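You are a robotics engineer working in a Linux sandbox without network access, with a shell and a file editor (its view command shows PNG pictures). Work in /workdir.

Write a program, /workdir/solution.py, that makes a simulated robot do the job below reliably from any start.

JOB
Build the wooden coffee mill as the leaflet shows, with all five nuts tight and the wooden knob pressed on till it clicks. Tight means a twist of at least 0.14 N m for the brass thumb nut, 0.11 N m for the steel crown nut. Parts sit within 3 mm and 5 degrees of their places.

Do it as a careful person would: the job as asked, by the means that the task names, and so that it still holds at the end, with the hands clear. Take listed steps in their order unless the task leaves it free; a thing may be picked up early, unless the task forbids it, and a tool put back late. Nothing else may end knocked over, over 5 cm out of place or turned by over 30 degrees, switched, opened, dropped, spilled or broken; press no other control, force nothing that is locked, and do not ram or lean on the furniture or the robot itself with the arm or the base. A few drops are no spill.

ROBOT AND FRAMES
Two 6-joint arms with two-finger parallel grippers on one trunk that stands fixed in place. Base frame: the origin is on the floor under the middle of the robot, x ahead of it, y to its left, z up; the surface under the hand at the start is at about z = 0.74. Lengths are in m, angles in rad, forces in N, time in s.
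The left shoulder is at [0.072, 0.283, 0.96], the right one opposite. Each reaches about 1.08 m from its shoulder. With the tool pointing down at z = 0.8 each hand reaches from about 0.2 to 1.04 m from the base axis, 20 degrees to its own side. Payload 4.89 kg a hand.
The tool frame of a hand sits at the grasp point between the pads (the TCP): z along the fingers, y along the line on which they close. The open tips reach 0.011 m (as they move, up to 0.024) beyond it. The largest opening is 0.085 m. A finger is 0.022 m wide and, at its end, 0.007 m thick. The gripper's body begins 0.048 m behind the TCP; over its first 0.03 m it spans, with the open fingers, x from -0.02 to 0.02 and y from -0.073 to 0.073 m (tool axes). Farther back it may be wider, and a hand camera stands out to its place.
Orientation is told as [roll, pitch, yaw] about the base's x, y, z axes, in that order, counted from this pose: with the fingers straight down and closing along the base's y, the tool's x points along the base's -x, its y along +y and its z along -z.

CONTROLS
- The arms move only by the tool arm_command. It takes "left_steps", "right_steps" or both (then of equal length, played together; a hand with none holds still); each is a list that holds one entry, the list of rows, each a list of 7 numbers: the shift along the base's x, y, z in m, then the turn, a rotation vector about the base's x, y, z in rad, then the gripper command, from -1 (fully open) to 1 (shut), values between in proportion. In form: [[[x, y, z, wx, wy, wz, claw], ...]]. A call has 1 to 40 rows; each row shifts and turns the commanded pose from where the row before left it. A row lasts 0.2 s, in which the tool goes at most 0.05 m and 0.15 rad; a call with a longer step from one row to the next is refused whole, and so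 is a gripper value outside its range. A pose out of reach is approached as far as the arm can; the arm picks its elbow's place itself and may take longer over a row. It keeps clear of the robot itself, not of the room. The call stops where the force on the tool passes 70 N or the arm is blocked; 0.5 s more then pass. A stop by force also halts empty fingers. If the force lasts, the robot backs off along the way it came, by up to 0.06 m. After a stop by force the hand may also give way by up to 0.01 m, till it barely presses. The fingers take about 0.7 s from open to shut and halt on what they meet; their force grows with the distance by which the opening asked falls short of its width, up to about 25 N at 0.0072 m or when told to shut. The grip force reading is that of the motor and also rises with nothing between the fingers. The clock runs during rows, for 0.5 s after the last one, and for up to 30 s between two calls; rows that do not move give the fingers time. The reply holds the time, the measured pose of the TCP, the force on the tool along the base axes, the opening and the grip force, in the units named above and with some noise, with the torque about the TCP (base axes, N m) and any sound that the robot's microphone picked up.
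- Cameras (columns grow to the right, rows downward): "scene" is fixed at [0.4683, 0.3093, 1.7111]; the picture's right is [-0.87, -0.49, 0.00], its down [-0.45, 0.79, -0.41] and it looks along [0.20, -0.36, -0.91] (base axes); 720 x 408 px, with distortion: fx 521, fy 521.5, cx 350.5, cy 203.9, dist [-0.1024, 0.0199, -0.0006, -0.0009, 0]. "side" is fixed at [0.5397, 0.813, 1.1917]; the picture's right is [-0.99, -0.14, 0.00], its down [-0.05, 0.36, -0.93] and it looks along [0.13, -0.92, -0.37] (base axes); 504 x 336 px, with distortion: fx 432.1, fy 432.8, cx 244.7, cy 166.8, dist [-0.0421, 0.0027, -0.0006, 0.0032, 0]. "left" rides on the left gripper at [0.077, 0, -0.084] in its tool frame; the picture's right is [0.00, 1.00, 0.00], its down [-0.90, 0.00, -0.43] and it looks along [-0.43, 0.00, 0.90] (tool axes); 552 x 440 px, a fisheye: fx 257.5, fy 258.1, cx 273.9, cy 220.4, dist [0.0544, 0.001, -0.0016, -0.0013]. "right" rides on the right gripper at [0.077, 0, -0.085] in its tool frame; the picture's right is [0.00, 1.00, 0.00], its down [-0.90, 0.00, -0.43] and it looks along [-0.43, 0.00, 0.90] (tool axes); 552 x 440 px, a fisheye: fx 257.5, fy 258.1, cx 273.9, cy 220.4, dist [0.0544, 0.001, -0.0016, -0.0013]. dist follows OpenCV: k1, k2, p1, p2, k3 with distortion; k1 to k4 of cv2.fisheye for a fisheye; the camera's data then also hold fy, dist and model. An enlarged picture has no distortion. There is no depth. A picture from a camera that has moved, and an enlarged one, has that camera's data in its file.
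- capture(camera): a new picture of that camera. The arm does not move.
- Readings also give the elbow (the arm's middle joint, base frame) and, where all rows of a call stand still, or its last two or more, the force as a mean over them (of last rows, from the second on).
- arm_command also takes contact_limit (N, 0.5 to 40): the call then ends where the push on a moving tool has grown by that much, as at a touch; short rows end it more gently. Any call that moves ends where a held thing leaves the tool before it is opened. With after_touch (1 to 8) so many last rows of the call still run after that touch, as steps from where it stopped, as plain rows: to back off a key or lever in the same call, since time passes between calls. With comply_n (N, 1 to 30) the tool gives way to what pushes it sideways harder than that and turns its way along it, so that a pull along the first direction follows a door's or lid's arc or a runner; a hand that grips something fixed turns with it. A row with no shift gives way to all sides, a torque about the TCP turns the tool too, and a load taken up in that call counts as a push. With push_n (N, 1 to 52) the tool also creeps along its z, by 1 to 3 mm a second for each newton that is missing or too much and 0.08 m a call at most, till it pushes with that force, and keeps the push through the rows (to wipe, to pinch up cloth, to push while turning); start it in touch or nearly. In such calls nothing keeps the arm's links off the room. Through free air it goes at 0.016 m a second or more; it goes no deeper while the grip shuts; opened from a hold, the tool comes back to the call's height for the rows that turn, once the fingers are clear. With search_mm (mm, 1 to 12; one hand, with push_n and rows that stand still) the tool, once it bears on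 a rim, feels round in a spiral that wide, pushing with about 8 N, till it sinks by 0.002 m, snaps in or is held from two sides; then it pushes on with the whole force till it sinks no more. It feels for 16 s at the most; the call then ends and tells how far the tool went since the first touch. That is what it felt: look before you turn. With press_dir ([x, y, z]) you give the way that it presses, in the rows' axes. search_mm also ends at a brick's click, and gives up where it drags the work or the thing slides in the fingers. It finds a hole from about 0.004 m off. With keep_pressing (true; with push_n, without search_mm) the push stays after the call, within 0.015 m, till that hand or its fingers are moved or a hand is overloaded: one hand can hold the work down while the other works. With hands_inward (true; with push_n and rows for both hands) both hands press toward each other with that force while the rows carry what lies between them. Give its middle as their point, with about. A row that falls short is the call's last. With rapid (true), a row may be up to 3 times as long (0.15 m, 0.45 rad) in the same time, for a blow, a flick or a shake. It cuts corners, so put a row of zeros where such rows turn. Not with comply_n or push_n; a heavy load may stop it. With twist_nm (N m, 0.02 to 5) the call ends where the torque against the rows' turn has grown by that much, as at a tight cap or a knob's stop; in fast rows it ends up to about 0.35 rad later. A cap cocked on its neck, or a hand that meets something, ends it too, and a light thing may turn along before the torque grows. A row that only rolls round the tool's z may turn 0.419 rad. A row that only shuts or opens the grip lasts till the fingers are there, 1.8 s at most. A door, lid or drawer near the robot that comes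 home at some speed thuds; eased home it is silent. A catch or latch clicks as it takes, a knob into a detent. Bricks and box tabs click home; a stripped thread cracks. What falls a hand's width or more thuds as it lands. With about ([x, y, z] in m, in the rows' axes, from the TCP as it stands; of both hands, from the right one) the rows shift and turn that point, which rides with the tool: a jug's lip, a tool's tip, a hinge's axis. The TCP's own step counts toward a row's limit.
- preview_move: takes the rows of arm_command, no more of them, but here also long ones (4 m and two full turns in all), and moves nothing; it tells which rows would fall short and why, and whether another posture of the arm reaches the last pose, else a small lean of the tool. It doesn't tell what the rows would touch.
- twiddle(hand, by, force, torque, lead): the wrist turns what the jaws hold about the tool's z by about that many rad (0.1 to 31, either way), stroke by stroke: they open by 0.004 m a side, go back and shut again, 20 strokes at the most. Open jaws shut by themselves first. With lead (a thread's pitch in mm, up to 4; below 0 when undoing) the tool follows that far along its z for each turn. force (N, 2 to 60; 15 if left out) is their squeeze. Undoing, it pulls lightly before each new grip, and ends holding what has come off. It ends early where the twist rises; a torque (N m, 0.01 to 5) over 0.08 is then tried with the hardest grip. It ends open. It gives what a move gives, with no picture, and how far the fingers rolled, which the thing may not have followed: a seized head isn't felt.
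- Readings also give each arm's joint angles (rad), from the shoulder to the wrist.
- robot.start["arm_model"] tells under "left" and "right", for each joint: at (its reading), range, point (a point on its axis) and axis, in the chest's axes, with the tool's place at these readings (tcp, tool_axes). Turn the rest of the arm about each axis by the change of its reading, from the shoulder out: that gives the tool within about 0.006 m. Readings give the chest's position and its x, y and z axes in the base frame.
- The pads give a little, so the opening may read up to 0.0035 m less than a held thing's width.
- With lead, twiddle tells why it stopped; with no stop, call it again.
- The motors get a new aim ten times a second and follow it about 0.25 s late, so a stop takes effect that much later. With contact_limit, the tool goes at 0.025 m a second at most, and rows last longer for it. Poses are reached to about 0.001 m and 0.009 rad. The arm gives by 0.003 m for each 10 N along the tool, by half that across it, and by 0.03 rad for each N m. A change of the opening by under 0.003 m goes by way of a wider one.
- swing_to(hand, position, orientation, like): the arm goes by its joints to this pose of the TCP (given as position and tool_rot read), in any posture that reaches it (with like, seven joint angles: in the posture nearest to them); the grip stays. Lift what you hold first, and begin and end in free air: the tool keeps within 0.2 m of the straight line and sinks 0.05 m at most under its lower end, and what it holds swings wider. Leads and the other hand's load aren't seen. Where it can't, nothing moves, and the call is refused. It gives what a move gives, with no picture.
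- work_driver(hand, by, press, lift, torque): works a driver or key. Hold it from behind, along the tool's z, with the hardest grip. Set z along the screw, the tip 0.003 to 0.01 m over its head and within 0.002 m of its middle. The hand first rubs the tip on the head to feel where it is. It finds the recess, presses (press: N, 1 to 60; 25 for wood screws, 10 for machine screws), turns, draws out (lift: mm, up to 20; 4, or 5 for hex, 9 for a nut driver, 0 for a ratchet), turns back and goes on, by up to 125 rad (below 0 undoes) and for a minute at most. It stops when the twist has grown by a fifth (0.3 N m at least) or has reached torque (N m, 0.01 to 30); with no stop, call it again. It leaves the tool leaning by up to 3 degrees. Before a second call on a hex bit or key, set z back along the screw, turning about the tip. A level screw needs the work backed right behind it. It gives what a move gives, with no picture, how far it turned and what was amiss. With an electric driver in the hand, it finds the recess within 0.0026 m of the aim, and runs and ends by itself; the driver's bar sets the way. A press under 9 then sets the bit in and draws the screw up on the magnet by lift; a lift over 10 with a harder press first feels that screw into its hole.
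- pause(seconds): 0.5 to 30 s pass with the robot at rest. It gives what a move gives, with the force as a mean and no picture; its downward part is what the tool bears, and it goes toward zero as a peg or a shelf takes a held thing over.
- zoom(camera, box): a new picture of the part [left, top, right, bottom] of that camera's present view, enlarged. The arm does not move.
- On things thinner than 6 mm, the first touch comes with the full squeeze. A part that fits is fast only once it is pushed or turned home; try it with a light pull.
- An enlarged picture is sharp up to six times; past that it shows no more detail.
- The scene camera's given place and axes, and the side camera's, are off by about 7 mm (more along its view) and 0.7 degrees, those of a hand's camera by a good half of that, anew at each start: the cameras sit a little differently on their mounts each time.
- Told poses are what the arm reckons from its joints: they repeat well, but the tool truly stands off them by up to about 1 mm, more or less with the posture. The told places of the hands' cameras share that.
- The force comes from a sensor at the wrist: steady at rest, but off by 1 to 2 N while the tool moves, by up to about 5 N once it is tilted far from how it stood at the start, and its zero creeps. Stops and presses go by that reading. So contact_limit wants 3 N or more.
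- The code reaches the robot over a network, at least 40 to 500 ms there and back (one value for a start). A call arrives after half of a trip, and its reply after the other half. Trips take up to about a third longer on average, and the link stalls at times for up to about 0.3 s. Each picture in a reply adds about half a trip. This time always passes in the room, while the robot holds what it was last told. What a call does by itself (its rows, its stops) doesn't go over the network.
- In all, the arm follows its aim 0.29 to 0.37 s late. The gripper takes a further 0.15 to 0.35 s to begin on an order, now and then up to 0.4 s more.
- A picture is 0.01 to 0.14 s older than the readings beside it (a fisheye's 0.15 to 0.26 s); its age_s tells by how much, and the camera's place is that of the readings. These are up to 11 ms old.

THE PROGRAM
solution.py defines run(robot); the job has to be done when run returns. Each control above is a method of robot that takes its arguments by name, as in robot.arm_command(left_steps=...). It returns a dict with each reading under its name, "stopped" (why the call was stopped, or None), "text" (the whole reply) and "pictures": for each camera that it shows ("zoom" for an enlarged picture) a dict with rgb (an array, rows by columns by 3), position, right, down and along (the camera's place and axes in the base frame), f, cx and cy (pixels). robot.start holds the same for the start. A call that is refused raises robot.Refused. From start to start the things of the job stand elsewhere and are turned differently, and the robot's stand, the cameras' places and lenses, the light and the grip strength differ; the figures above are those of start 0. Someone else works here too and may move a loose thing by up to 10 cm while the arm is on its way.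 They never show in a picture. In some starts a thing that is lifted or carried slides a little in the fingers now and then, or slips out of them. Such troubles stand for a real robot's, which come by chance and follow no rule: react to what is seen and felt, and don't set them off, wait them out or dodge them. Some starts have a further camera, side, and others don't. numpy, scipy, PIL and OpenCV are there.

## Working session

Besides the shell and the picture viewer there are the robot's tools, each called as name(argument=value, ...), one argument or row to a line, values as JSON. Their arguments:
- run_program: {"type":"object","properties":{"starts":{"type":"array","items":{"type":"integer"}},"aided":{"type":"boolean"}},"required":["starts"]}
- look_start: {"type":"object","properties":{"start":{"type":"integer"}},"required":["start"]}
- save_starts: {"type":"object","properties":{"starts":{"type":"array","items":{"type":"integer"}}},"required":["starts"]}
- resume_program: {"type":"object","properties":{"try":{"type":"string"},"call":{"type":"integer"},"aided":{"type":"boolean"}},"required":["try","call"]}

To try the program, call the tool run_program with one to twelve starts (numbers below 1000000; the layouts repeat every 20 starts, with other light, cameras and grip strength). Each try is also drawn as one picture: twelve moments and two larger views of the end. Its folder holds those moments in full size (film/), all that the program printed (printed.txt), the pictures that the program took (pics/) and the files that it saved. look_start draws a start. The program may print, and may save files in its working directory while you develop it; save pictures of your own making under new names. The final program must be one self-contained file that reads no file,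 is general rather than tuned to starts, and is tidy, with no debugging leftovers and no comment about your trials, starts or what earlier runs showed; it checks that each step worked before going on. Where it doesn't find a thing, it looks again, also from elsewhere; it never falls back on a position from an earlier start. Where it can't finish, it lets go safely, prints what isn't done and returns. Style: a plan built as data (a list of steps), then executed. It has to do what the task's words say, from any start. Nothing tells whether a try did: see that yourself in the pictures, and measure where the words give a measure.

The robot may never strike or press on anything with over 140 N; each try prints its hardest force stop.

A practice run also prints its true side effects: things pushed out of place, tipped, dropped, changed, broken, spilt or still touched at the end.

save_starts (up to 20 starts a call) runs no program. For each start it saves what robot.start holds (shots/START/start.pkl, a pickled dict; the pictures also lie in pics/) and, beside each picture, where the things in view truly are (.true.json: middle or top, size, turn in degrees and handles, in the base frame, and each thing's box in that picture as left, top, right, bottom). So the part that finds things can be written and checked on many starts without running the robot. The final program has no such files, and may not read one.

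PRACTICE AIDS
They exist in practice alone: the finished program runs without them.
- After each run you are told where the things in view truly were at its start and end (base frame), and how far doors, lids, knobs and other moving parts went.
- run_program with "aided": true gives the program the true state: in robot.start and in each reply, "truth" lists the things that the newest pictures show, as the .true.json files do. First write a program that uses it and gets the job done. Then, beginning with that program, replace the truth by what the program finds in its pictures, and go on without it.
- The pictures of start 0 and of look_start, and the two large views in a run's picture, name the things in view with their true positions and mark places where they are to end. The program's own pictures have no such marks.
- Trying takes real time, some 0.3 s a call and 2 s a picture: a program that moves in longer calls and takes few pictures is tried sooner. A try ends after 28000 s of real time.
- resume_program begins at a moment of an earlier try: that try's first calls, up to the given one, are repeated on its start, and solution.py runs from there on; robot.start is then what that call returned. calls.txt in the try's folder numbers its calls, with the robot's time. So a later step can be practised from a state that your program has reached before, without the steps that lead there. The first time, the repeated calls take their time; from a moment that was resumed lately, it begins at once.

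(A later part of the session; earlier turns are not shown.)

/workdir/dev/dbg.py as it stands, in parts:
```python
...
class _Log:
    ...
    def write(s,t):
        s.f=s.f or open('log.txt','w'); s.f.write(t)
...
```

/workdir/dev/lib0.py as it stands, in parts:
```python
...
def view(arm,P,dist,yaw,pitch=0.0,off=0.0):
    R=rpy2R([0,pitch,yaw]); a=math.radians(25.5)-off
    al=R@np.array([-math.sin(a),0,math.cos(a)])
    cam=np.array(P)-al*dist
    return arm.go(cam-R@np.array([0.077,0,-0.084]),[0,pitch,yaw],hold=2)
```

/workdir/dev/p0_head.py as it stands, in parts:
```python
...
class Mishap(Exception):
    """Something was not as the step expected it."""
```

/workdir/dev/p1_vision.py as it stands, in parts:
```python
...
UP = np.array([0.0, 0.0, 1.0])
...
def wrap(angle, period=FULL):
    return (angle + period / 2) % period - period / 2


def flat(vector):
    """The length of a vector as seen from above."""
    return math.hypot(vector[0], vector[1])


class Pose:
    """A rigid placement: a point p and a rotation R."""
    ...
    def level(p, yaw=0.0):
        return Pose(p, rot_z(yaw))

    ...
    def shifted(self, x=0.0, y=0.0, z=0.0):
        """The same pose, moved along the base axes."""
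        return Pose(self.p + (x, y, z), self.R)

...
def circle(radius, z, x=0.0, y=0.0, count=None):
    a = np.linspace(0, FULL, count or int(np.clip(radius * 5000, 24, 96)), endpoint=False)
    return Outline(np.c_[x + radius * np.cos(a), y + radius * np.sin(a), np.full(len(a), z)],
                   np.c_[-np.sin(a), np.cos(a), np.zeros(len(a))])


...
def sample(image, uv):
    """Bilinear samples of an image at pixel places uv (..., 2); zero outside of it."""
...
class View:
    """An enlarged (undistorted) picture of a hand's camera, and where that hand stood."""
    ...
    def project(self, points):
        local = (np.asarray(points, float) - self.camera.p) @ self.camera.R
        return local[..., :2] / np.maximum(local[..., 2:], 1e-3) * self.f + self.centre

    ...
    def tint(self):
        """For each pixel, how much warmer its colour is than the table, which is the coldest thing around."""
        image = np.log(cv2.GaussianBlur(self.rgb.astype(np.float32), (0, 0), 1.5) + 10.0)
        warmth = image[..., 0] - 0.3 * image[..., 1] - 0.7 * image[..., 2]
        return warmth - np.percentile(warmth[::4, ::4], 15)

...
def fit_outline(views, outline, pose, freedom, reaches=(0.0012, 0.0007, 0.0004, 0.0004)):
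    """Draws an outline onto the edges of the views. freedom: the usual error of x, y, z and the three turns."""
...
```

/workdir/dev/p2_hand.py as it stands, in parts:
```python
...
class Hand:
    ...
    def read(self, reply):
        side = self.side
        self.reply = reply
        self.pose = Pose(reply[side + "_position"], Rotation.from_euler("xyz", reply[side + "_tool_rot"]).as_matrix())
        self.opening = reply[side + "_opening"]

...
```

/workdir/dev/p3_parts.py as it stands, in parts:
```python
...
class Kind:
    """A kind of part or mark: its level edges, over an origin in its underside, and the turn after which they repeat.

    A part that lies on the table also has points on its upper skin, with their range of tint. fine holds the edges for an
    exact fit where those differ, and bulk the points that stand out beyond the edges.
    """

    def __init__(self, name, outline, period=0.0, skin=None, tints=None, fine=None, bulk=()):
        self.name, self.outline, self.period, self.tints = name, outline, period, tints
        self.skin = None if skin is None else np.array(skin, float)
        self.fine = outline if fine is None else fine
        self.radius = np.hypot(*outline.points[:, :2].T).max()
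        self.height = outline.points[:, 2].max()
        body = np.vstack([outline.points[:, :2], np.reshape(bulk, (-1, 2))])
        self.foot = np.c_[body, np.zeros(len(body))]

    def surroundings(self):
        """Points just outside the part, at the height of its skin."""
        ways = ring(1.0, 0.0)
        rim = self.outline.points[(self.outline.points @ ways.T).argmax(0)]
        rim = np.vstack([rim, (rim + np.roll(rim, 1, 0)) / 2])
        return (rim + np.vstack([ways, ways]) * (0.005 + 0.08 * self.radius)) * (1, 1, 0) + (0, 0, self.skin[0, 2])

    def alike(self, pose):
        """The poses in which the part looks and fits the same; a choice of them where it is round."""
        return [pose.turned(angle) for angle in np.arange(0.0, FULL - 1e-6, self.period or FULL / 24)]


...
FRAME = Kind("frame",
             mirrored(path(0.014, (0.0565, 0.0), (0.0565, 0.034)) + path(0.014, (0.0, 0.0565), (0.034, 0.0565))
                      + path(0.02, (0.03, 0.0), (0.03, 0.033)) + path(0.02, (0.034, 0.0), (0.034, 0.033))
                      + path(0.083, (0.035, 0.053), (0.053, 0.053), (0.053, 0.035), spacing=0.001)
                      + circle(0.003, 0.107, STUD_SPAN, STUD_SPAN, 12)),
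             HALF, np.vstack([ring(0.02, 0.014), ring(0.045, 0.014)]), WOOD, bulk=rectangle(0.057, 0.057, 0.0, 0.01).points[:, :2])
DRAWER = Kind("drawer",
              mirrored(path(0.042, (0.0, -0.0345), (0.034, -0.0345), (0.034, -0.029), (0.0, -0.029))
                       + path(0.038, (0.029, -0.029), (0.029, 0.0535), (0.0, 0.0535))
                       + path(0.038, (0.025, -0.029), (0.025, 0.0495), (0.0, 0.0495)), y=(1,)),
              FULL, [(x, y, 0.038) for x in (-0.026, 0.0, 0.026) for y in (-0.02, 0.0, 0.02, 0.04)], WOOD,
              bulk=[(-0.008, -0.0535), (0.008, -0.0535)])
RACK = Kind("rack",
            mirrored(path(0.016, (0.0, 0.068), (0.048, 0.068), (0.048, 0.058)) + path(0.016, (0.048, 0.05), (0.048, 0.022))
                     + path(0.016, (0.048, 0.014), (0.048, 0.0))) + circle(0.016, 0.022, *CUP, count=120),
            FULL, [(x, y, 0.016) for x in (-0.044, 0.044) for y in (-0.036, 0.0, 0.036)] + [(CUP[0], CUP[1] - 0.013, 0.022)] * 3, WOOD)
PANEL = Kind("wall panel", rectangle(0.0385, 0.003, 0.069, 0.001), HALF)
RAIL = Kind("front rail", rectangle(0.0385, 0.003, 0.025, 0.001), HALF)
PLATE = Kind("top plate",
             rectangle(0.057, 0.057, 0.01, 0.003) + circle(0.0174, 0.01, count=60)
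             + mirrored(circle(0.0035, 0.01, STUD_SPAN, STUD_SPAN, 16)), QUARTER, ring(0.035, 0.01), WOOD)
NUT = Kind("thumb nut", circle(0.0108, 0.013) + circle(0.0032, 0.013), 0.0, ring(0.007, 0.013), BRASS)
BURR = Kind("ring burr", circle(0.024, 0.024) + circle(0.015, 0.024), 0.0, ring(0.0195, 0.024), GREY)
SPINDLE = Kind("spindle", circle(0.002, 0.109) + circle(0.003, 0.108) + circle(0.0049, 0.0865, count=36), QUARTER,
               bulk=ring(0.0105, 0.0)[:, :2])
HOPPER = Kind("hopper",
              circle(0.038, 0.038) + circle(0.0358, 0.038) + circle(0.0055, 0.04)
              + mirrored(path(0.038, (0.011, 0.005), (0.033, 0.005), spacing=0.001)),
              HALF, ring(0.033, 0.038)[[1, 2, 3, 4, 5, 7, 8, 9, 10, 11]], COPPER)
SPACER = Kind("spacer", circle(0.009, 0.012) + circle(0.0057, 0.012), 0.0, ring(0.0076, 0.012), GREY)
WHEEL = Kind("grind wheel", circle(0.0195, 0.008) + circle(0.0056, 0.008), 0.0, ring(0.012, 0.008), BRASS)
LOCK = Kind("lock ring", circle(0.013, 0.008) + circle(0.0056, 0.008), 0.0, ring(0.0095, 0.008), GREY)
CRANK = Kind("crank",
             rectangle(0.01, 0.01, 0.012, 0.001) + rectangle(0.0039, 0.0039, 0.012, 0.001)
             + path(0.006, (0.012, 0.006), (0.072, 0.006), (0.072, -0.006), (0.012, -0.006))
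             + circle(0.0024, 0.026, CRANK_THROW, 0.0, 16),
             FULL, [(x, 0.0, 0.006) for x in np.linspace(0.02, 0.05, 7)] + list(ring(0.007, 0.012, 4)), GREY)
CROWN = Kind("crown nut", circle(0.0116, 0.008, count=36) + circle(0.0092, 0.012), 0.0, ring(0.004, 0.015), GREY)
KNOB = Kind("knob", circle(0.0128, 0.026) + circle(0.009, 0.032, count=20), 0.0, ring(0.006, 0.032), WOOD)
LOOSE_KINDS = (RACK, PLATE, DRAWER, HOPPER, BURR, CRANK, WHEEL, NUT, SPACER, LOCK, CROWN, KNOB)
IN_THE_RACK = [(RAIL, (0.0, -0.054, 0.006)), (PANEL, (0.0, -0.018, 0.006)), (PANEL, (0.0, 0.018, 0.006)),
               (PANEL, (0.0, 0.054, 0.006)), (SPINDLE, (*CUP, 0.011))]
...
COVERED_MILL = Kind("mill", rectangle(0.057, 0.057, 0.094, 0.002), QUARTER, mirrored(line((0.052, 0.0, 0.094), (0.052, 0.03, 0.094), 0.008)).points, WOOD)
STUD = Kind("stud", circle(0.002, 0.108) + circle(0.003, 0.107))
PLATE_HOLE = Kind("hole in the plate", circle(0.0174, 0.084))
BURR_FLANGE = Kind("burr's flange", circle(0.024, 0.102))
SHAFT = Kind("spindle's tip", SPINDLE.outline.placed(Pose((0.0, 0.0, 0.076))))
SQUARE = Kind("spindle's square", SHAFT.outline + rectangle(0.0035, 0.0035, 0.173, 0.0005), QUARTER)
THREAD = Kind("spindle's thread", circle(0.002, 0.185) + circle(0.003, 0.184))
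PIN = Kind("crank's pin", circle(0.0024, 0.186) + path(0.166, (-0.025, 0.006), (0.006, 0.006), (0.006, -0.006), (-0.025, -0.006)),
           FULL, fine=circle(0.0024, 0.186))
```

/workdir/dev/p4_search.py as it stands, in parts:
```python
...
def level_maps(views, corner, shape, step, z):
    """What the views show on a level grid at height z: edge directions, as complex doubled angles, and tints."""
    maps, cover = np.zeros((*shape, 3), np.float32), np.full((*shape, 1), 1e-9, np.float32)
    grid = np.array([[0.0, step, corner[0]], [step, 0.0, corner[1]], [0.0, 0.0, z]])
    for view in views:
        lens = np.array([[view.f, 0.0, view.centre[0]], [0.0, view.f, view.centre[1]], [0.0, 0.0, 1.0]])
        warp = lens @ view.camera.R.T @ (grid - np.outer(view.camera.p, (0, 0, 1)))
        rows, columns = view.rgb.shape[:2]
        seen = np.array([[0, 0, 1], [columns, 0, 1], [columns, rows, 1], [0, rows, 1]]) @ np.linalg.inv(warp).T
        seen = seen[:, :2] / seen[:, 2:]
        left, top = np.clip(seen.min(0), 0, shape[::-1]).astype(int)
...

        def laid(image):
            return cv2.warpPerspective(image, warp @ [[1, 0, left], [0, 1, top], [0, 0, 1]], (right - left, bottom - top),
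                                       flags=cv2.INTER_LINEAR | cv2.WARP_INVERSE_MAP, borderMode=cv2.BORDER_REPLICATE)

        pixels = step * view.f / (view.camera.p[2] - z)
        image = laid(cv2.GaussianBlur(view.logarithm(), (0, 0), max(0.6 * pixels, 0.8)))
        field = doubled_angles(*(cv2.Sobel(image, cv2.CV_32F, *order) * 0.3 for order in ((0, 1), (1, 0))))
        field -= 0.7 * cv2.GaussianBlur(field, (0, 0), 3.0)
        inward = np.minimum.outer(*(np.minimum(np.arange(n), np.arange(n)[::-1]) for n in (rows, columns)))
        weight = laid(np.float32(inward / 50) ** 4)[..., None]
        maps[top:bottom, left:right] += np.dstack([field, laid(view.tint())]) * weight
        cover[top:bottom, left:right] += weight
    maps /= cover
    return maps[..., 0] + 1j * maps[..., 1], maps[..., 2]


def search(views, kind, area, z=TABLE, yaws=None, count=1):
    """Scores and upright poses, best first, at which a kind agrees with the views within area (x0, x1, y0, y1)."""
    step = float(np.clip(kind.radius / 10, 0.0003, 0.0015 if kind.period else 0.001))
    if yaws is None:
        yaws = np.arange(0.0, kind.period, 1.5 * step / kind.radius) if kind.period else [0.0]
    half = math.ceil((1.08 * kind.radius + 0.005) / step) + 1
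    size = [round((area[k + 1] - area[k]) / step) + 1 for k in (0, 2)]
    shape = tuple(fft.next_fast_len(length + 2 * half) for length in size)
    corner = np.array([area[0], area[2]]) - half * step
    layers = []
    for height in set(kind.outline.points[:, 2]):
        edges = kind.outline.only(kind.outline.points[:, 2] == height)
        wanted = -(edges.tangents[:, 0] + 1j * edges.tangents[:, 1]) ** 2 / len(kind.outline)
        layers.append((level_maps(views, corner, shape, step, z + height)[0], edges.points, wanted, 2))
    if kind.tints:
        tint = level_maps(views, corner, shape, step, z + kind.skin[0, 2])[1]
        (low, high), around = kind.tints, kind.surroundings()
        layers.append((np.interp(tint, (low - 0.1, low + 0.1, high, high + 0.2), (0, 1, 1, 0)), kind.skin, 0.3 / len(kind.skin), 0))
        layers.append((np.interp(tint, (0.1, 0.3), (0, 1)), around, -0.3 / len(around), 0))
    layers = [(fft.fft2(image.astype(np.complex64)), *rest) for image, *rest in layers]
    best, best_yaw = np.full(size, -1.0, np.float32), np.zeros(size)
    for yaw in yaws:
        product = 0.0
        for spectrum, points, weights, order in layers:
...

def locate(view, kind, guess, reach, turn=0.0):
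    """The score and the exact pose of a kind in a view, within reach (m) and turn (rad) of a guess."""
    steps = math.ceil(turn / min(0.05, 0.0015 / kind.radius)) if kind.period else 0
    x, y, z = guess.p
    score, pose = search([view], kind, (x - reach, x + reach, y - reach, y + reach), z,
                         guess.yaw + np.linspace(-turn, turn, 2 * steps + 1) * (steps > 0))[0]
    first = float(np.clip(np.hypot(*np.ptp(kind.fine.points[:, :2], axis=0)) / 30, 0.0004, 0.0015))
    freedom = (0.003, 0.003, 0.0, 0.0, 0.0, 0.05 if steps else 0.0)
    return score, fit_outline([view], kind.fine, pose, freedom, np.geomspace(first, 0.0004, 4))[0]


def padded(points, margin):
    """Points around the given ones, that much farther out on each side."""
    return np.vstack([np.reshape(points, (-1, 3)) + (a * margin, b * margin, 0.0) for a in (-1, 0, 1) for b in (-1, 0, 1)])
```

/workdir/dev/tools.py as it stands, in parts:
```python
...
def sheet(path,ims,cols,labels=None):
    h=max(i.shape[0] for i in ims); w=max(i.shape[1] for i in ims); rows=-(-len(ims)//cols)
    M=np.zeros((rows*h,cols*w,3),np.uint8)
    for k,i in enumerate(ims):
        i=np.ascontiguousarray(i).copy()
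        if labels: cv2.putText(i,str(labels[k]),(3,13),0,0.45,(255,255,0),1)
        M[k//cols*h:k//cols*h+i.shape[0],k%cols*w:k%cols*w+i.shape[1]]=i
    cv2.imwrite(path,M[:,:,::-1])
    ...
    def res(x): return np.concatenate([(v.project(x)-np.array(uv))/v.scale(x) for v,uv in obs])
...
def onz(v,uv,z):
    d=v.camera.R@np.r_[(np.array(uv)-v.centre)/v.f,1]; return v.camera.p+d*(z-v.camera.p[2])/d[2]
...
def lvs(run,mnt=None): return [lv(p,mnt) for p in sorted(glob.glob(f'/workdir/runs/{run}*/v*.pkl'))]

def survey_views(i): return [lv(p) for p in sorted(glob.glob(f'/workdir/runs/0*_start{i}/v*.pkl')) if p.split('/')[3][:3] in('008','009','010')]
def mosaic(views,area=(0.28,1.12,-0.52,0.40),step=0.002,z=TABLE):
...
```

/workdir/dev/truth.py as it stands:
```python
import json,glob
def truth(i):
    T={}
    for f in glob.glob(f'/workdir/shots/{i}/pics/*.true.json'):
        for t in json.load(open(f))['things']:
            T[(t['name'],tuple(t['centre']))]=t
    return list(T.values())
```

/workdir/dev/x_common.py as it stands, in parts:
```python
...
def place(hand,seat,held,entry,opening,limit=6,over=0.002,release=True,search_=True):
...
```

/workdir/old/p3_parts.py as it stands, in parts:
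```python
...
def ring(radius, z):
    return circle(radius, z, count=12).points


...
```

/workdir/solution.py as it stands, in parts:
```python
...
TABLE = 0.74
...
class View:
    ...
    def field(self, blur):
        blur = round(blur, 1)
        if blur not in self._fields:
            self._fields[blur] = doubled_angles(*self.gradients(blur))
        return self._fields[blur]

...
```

View /workdir/my/m.png

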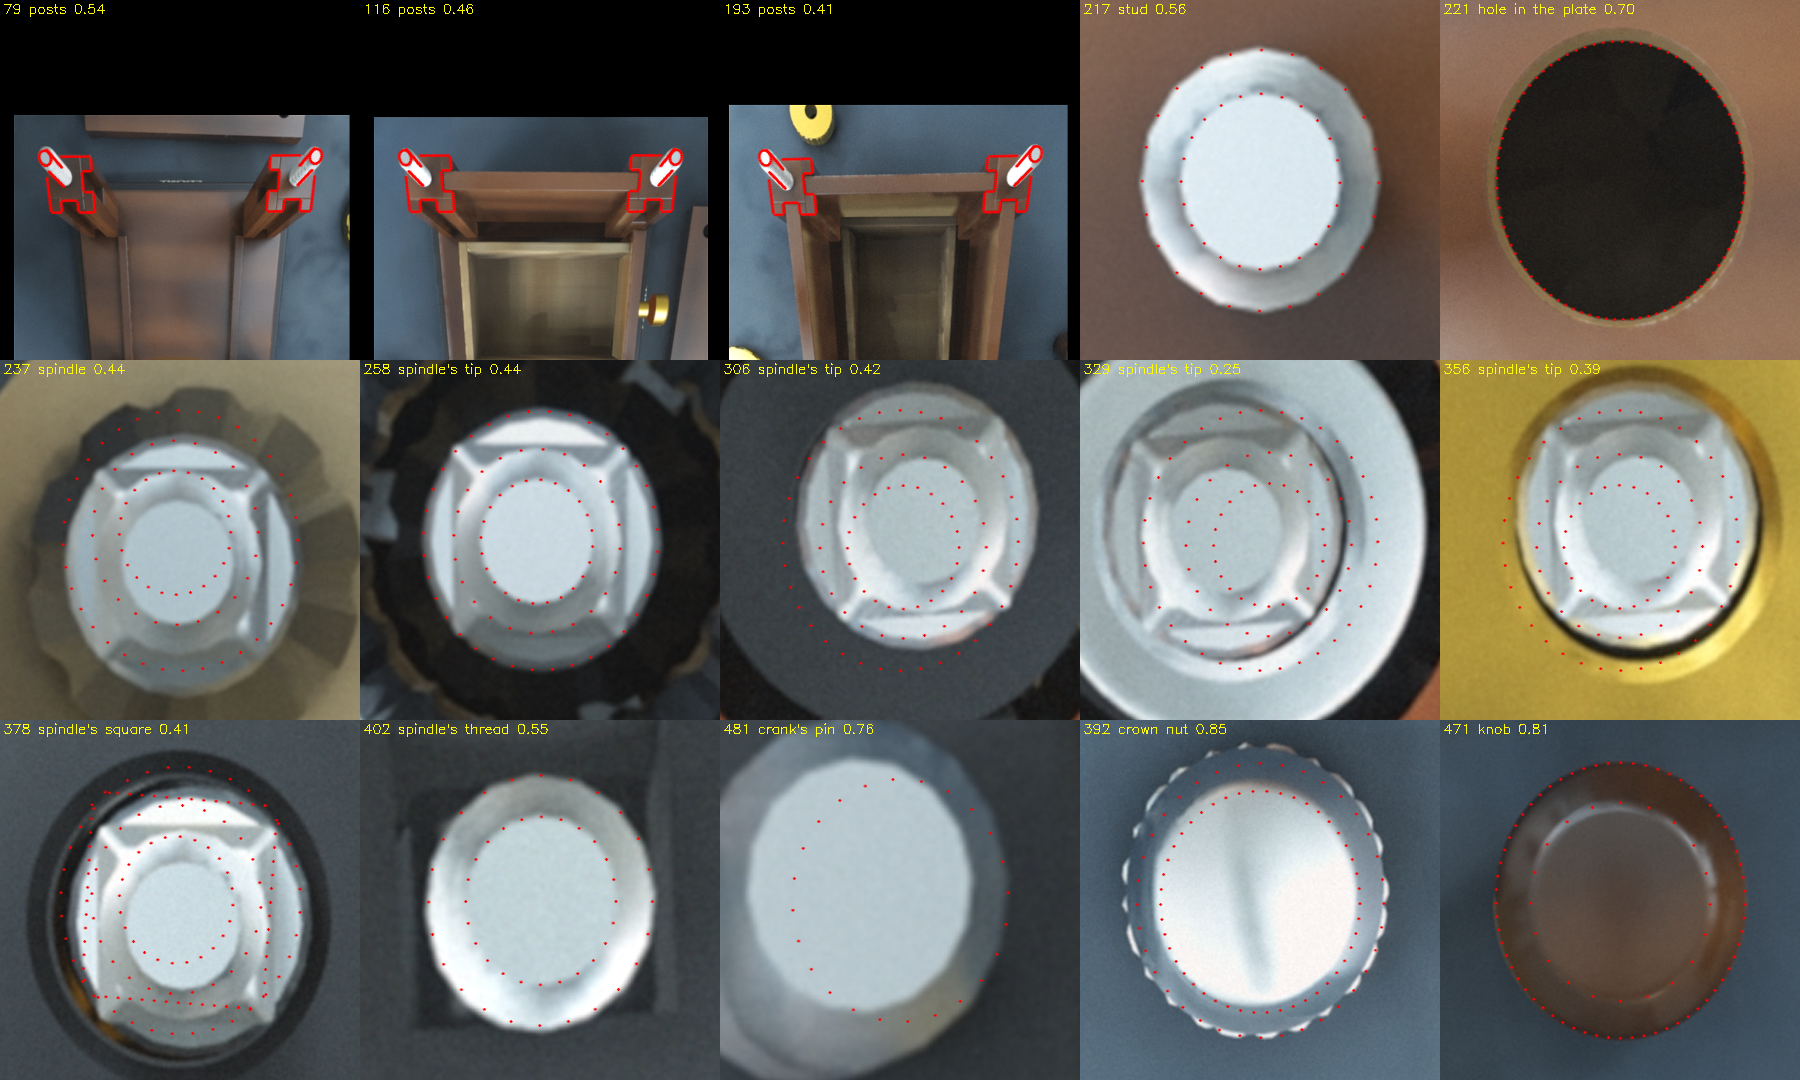

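```bash
cd /workdir; python3 - <<'E'
s=open('/workdir/dev/p4_search.py').read()
s=s.replace('''    step = float(np.clip(kind.radius / 10, 0.0003, 0.0015 if kind.period else 0.001))
    if yaws is None:''','''    if yaws is None:''')
s=s.replace("def search(views, kind, area, z=TABLE, yaws=None, count=1):","def search(views, kind, area, z, step, yaws=None, count=1):")
s=s.replace("half = math.ceil((1.08 * kind.radius + 0.005) / step) + 1","half = math.ceil((1.08 * kind.radius + 0.005) / step) + 1")
s=s.replace('''    if kind.tints:
''','''    if kind.calm is not None:
        layers.append((level_maps(views, corner, shape, step, z + kind.calm[0, 2])[2], kind.calm, -0.5 / len(kind.calm), 0))
    if kind.tints:
''')
s=s.replace('''    maps, cover = np.zeros((*shape, 3), np.float32)''','''    maps, cover = np.zeros((*shape, 4), np.float32)''')
s=s.replace('''        field -= 0.7 * cv2.GaussianBlur(field, (0, 0), 3.0)
''','''        unrest = np.hypot(field[..., 0], field[..., 1])
        field -= 0.7 * cv2.GaussianBlur(field, (0, 0), 3.0)
''').replace("np.dstack([field, laid(view.tint())])","np.dstack([field, laid(view.tint()), unrest])").replace("maps[..., 1], maps[..., 2]","maps[..., 1], maps[..., 2], maps[..., 3]")
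a=s.index("def locate("); b=s.index("def padded")
s=s[:a]+'''def locate(view, kind, guess, reach, turn=0.0):
    """The score and the exact pose of a kind in a view, within reach (m) and turn (rad) of a guess."""
    step = float(np.clip(kind.radius / DIV, MINSTEP, 0.001))
    turns = math.ceil(turn / min(0.05, 1.5 * step / kind.radius)) if kind.period else 0
    yaws = guess.yaw + np.linspace(-turn, turn, 2 * turns + 1) * (turns > 0)
    x, y, z = guess.p
    score, pose = search([view], kind, (x - reach, x + reach, y - reach, y + reach), z, step, yaws)[0]
    freedom = (0.003, 0.003, 0.0, 0.0, 0.0, 0.05 if turns else 0.0)
    return score, fit_outline([view], kind.fine, pose, freedom, np.geomspace(1.4 * step + 0.0001, 0.2 * step + 0.0002, 4))[0]


'''+s[b:]
open('/workdir/dev/p4_search.py','w').write(s)
s=open('/workdir/dev/p3_parts.py').read()
s=s.replace("fine=None, bulk=()):","fine=None, calm=None, bulk=()):").replace("self.name, self.outline, self.period, self.tints = name, outline, period, tints","self.name, self.outline, self.period, self.tints, self.calm = name, outline, period, tints, calm")
s=s.replace('''fine holds the edges for an
    exact fit where those differ, and bulk the points that stand out beyond the edges.''','''fine holds the edges for an
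    exact fit where those differ, calm the points of a plain face, and bulk the points that stand out beyond the edges.''')
s=s.replace('''QUARTER,
               bulk=ring(0.0105''','''QUARTER,
               calm=ring(0.0015, 0.109), bulk=ring(0.0105''')
s=s.replace("circle(0.003, 0.107))","circle(0.003, 0.107), calm=ring(0.0015, 0.108))")
s=s.replace("Pose((0.0, 0.0, 0.076))))","Pose((0.0, 0.0, 0.076))), calm=ring(0.0015, 0.185))")
s=s.replace("0.173, 0.0005), QUARTER)","0.173, 0.0005), QUARTER, calm=SHAFT.calm)")
s=s.replace("circle(0.003, 0.184))","circle(0.003, 0.184), calm=SHAFT.calm)")
a=s.index("PIN = ")
s=s[:a]+'''PIN = Kind("crank's pin", circle(0.0024, 0.186), calm=ring(0.0019, 0.186))
'''
s=s.replace("circle(0.0116, 0.008, count=36) + circle(0.0092, 0.012)","circle(0.0122, 0.008, count=36) + circle(0.0092, 0.012)")
open('/workdir/dev/p3_parts.py','w').write(s)
E
cat > my/b.py <<'E'
exec(open('/workdir/dev/tools.py').read())
V={(r,v.n):v for r in ('012','013','014','016','017','019') for v in lvs(r)}
def at(k,K,z=TABLE,yaw=0):
    v=V[k]; p=onz(v,(276,276),z+K.height); return (k,K,Pose.level([p[0],p[1],z],yaw))
jobs=[at(('013',217),STUD),at(('016',237),SPINDLE,0.751),at(('016',258),SHAFT),at(('017',306),SHAFT),at(('017',329),SHAFT),at(('017',356),SHAFT),at(('017',378),SQUARE,yaw=0.2),at(('017',402),THREAD),at(('019',481),PIN),at(('017',392),CROWN),at(('019',471),KNOB)]
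rng=np.random.default_rng(0)
def spoil(v,blur,noise,gain):
    im=v.rgb.astype(np.float32)*gain
    if blur: im=cv2.GaussianBlur(im,(0,0),blur)
    im=im+cv2.GaussianBlur(rng.normal(0,noise*2.5,im.shape).astype(np.float32),(0,0),0.8)
    return View(dict(rgb=np.clip(im,0,255),f=v.f,cx=v.centre[0],cy=v.centre[1]),v.camera,Pose())
DIV,MINSTEP=25,0.00015
ref=[locate(V[k],K,g,0.008,0.4 if K is SQUARE else 0) for k,K,g in jobs]
for DIV,MINSTEP in ((25,0.00015),(20,0.00025),(16,0.0002)):
    print(DIV,MINSTEP)
    for b,n,gain in ((0,0,1),(2,3,1),(3,6,0.7),(1,8,1.3)):
        out=[locate(spoil(V[k],b,n,gain),K,g.shifted(*rng.uniform(-0.002,0.002,2)),0.008,0.4 if K is SQUARE else 0) for k,K,g in jobs]
        print(' ',b,n,gain,' '.join(f'{s:.2f}/{flat(p.p-r.p)*1000:.2f}' for (s,p),(_,r) in zip(out,ref)),round(math.degrees(out[6][1].yaw),1))
ims=[];lab=[]
for (k,K,g),(s,p) in zip(jobs,ref):
    v=V[k]
    uv=v.project(p(K.fine.points)); c=(uv.min(0)+uv.max(0))/2; h=np.ptp(uv,axis=0).max()*0.62+8
    S=260; M=np.array([[S/2/h,0,S/2-c[0]*S/2/h],[0,S/2/h,S/2-c[1]*S/2/h]]); im=cv2.warpAffine(v.rgb,M,(S,S),flags=cv2.INTER_CUBIC)
    for u in uv@M[:,:2].T+M[:,2]: cv2.circle(im,(int(round(u[0]*8)),int(round(u[1]*8))),6,(255,0,0),-1,cv2.LINE_AA,3)
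    ims.append(im); lab.append(f'{k[1]} {K.name} {s:.2f}')
sheet('my/m.png',ims,6,lab)
E
python3 my/b.py
```

```text
25 0.00015
  0 0 1 0.53/0.00 0.36/0.00 0.34/0.00 0.41/0.00 0.27/0.00 0.34/0.00 0.29/0.01 0.45/0.00 0.60/0.03 0.70/0.01 0.82/0.01 5.4
  2 3 1 0.48/0.01 0.19/0.03 0.15/0.02 0.25/0.03 0.16/0.06 0.21/0.02 0.23/0.02 0.36/0.04 0.44/0.03 0.69/0.08 0.81/0.06 3.1
  3 6 0.7 0.37/0.03 0.09/0.03 0.05/0.02 0.17/0.04 0.04/0.20 0.16/0.04 0.13/0.11 0.19/0.08 0.28/0.25 0.71/0.06 0.79/0.53 2.9
  1 8 1.3 0.52/0.00 0.36/0.02 0.36/0.00 0.30/0.02 0.21/0.02 0.29/0.03 0.26/0.02 0.37/0.03 0.50/0.17 0.73/0.11 0.82/0.03 2.8
20 0.00025
  0 0 1 0.42/0.00 0.37/0.00 0.32/0.00 0.37/0.00 0.27/0.00 0.36/0.00 0.26/0.00 0.45/0.00 0.35/0.06 0.71/0.02 0.80/0.02 3.1
  2 3 1 0.28/0.01 0.22/0.03 0.17/0.02 0.28/0.03 0.20/0.06 0.26/0.01 0.18/0.04 0.32/0.02 0.25/0.16 0.71/0.09 0.79/0.05 3.0
  3 6 0.7 0.23/0.02 0.14/0.05 0.08/0.55 0.23/0.03 0.05/0.28 0.16/0.03 0.13/0.06 0.30/0.14 0.18/0.06 0.71/0.33 0.76/0.10 5.4
  1 8 1.3 0.46/0.00 0.29/0.02 0.39/0.01 0.32/0.01 0.22/0.04 0.26/0.04 0.24/0.02 0.34/0.03 0.33/0.17 0.72/0.10 0.81/0.03 3.0
16 0.0002
  0 0 1 0.46/0.00 0.25/0.00 0.23/0.00 0.34/0.00 0.19/0.00 0.31/0.00 0.20/0.01 0.44/0.00 0.55/0.14 0.75/0.08 0.79/0.01 0.6
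  2 3 1 0.38/0.01 0.15/0.03 0.11/0.01 0.24/0.02 0.09/0.07 0.25/0.02 0.12/0.09 0.36/0.07 0.38/0.03 0.75/0.04 0.79/0.03 0.6
  3 6 0.7 0.26/0.02 0.08/0.09 0.09/0.92 0.16/0.07 0.03/0.24 0.15/0.03 0.11/0.34 0.24/0.11 0.25/0.13 0.74/0.15 0.78/0.13 3.1
  1 8 1.3 0.48/0.01 0.25/0.01 0.27/0.01 0.27/0.02 0.14/0.04 0.22/0.02 0.23/1.35 0.34/0.01 0.47/0.04 0.74/0.08 0.80/0.03 -3.1
```

View /workdir/my/m.png

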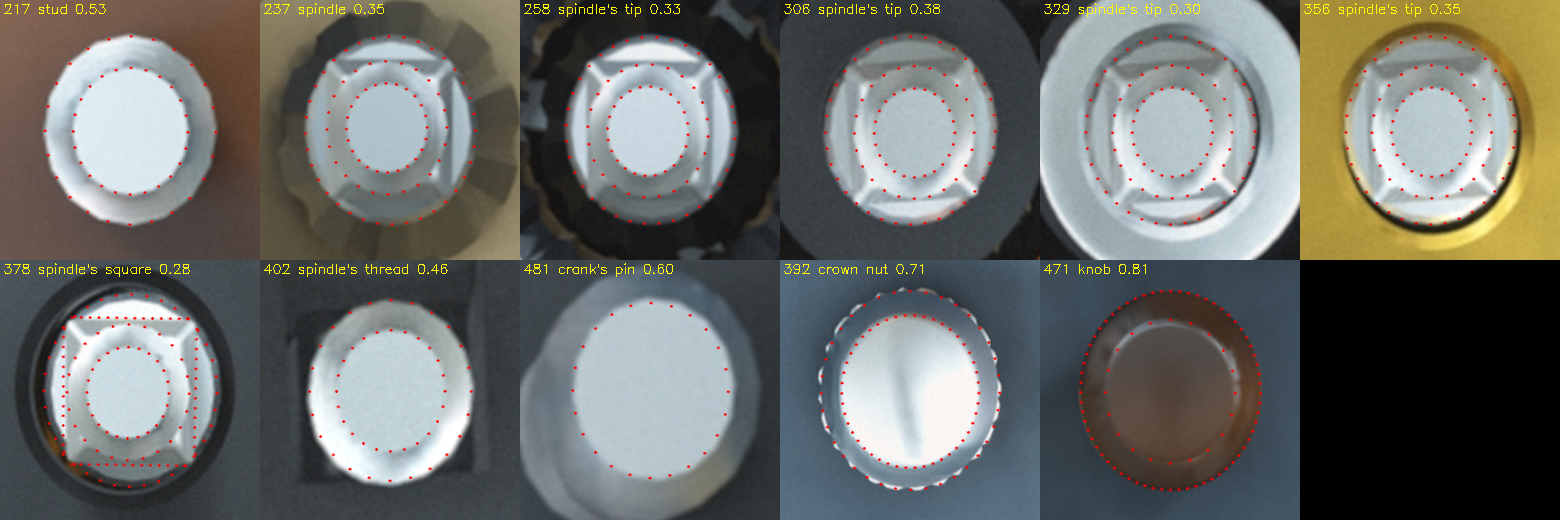

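```bash
cd /workdir; sed -i 's/kind.radius \/ DIV, MINSTEP, 0.001/kind.radius \/ 25, 0.00015, 0.001/; s/"""What the views show on a level grid at height z: edge directions, as complex doubled angles, and tints."""/"""What the views show on a level grid at height z: edge directions (complex doubled angles), tints and edge strengths."""/' dev/p4_search.py
sed -i 's/rectangle(0.0035, 0.0035, 0.173, 0.0005)/rectangle(0.0033, 0.0033, 0.173, 0.0005)/' dev/p3_parts.py
cat > dev/p5_bench.py <<'E'


# ---------------------------------------------------------------- what stands where

WORK_AREA = (0.22, 1.04, -0.5, 0.44)
MAP_CORNER, MAP_STEP, MAP_SHAPE = np.array([0.1, -0.7]), 0.002, (600, 700)
TALLEST = 0.27
MARGINS = (0.002, 0.006, 0.014)


def map_cells(points):
    """Columns and rows of the bench's maps at points."""
    return (np.asarray(points)[..., 1::-1] - MAP_CORNER[::-1]) / MAP_STEP


def paint(image, places, value):
    cv2.fillConvexPoly(image, cv2.convexHull(np.rint(places).astype(np.int32)), value)


def disc(radius):
    return cv2.getStructuringElement(cv2.MORPH_ELLIPSE, (2 * round(radius / MAP_STEP) + 1,) * 2)


def overlap(relief, points):
    """How deep points lie under a map of heights; below zero where they are clear of it."""
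    return float((sample(relief, map_cells(points)) - points[:, 2]).max())


class Thing:
    """A part at a place, which is given in the axes of the thing that it rests on, if it rests on one."""

    def __init__(self, kind, place, base=None):
        self.kind, self.place, self.base = kind, place, base
        self.screwed = 0.0

    @property
    def pose(self):
        return self.base.pose * self.place if self.base else self.place

    @property
    def top(self):
        return self.pose.p + UP * self.kind.height

    def covers(self, point):
        hull = cv2.convexHull(np.float32(self.pose(self.kind.foot)[:, :2]))
        return cv2.pointPolygonTest(hull, (float(point[0]), float(point[1])), True) > -0.004


class Bench:
    """The mill, the parts that are still loose, and a map of whatever else stands on the table."""

    def __init__(self):
        self.mill = self.rotor = None
        self.loose, self.mounted, self.doubts = [], [], []
        self.clutter = np.zeros(MAP_SHAPE, np.float32)

    @property
    def things(self):
        return [self.mill] * bool(self.mill) + self.mounted + self.loose

    @property
    def covered(self):
        return any(thing.kind is PLATE for thing in self.mounted)

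    def identify(self, views, in_hand):
        """Finds the mill and the loose parts in a survey. A large part that is found rules out others in its place."""
        used = [thing.kind for thing in self.mounted] + in_hand
        self.loose = []
        for kind in LOOSE_KINDS:
            if kind is DRAWER:
                self.identify_mill(views)
            wanted = (4 if kind is NUT else 1) - used.count(kind)
            others = self.loose + [self.mill] * (kind not in (RACK, PLATE))
            self.loose += [Thing(kind, pose) for pose in self.candidates(views, kind, others)[:wanted]] if wanted else []
        racked = list(IN_THE_RACK)
        for kind in used:
            racked = [entry for entry in racked if entry is not next((e for e in racked if e[0] is kind), None)]
        for rack in [thing for thing in self.loose if thing.kind is RACK]:
            self.loose += [Thing(kind, Pose(place), rack) for kind, place in racked]
        self.map_clutter(views)

    def identify_mill(self, views):
        kind = COVERED_MILL if self.covered else FRAME
        found = self.candidates(views, kind, self.loose)
        if not found:
            raise Mishap("the frame is not to be seen")
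        self.mill = self.mill or Thing(FRAME, found[0])
        yaw = self.mill.pose.yaw
        self.mill.place = Pose.level(found[0].p, yaw + wrap(found[0].yaw - yaw, kind.period))

    def candidates(self, views, kind, others):
        """Free places that look like a kind, best first. Those that a close look did not bear out come later."""
        found = search(views, kind, WORK_AREA, TABLE, 0.0015 if kind.period else 0.001, count=14)
        found = [(score - 0.3 * sum(doubted is kind and flat(pose.p - point) < 0.015 for doubted, point in self.doubts), pose)
                 for score, pose in found if score > 0.2 and not any(thing.covers(pose.p) for thing in others)]
        return [pose for _, pose in sorted(found, key=lambda entry: -entry[0])]

    def map_clutter(self, views):
        """Maps where no view shows the bare table. A patch may be as high as a board that leans back over it would be."""
        cells = np.dstack(np.meshgrid(*(np.arange(n) for n in MAP_SHAPE), indexing="ij"))
        ground = np.dstack([MAP_CORNER + MAP_STEP * cells, np.full(MAP_SHAPE, TABLE)])
        taken, bare = np.zeros(MAP_SHAPE, bool), np.zeros(MAP_SHAPE, bool)
        for view in views:
            verdict = np.where(view.tint() > 0.14, 1, -1).astype(np.float32)
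            for thing in self.things:
                body = thing.pose(np.vstack([thing.kind.foot, thing.kind.foot + UP * thing.kind.height]))
                if flat(thing.pose.p - view.camera.p) < 0.5:
                    paint(verdict, view.project(padded(body, 0.007)), 0.0)
            seen = sample(verdict, view.project(ground))
            taken, bare = taken | (seen > 0.5), bare | (seen < -0.5)
        mask = cv2.morphologyEx(np.uint8(taken & ~bare), cv2.MORPH_OPEN, disc(0.004))
        mask = cv2.morphologyEx(mask, cv2.MORPH_CLOSE, disc(0.008))
        depth = np.zeros(MAP_SHAPE, np.float32)
        for row in range(1, MAP_SHAPE[0]):
            depth[row] = (depth[row - 1] + MAP_STEP) * mask[row]
        self.clutter = mask * (TABLE + np.minimum(0.015 + 1.7 * depth, TALLEST))

    def reliefs(self, without=None):
        """Maps of the heights of the known things and of the clutter, each widened by the margins."""
        known = np.zeros(MAP_SHAPE, np.float32)
        for thing in sorted(self.things, key=lambda thing: thing.top[2]):
            if thing is not without:
                paint(known, map_cells(thing.pose(thing.kind.foot)), float(thing.top[2]))
        return [[cv2.dilate(heights, disc(margin)) for margin in MARGINS] for heights in (known, self.clutter)]
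E
cat > my/a.py <<'E'
exec(open('/workdir/dev/tools.py').read())
import time
ims=[];res={}
NM={'mill frame':FRAME,'grounds drawer':DRAWER,'mill top plate':PLATE,'steel ring burr':BURR,'copper bean hopper':HOPPER,'steel spacer':SPACER,'notched grind wheel':WHEEL,'black lock ring':LOCK,'mill crank arm':CRANK,'brass thumb nut':NUT,'burr spindle':SPINDLE,'mill front rail':RAIL,'mill wall panel':PANEL}
for i in map(int,sys.argv[2:]):
    vs=survey_views(i); b=Bench(); t0=time.time(); b.identify(vs,[]); dt=time.time()-t0
    bad=[]
    for t in truth(i):
        K=NM[t['name']]; c={CRANK:(0.031,0,0)}.get(K,(0,0,0))
        d=min([flat(x.pose(c)-t['centre']) for x in b.things if x.kind is K] or [9])
        if d>0.012: bad.append((K.name,round(d,3)))
    print(i,round(dt,1),bad,flush=True)
    res[i]=[(k,x.pose.p,x.pose.yaw) for x in b.things for k in [[n for n,v in globals().items() if v is x.kind and n.isupper() and len(n)>1][0]]],b.clutter
    area=(0.24,1.08,-0.52,0.42); st=0.002
    m=mosaic(vs,area,st).astype(float); m=np.clip(255*(m/np.percentile(m,99.5))**0.7,0,255).astype(np.uint8)
    xs=np.arange(area[1],area[0],-st); ys=np.arange(area[3],area[2],-st); P=np.dstack(np.meshgrid(xs,ys,indexing='ij'))
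    c=sample(b.clutter,map_cells(P))>0.5; e=c^cv2.erode(np.uint8(c),np.ones((3,3))).astype(bool); m[c]=m[c]*0.75+np.array([60,0,0]); m[e]=(255,0,0)
    for x in b.things:
        if x.kind in (CROWN,KNOB,LOCK,SPACER): cv2.putText(m,x.kind.name[0].upper(),(int((area[3]-x.pose.p[1])/st)+6,int((area[1]-x.pose.p[0])/st)-4),0,0.5,(0,255,0),2)
    ims.append(m)
sheet(f'my/{sys.argv[1]}.png',ims,4,sys.argv[2:]); pickle.dump(res,open(f'my/{sys.argv[1]}.pkl','wb'))
E
(OMP_NUM_THREADS=1 python3 my/a.py A 0 1 2 3 4 5 6 7 8 9 & OMP_NUM_THREADS=1 python3 my/a.py B 10 11 12 13 14 15 16 17 18 19; wait) | sort -n
```

```text
0 17.5 []
1 17.4 []
2 15.9 []
3 15.5 []
4 16.7 []
5 15.1 []
6 15.7 []
7 14.7 []
8 15.5 []
9 16.5 [('frame', 0.431)]
10 18.2 []
11 18.0 [('frame', 0.444)]
12 15.6 []
13 15.9 []
14 16.3 []
15 15.0 [('drawer', 0.015)]
16 15.1 []
17 15.4 []
18 16.0 []
19 16.0 []
```

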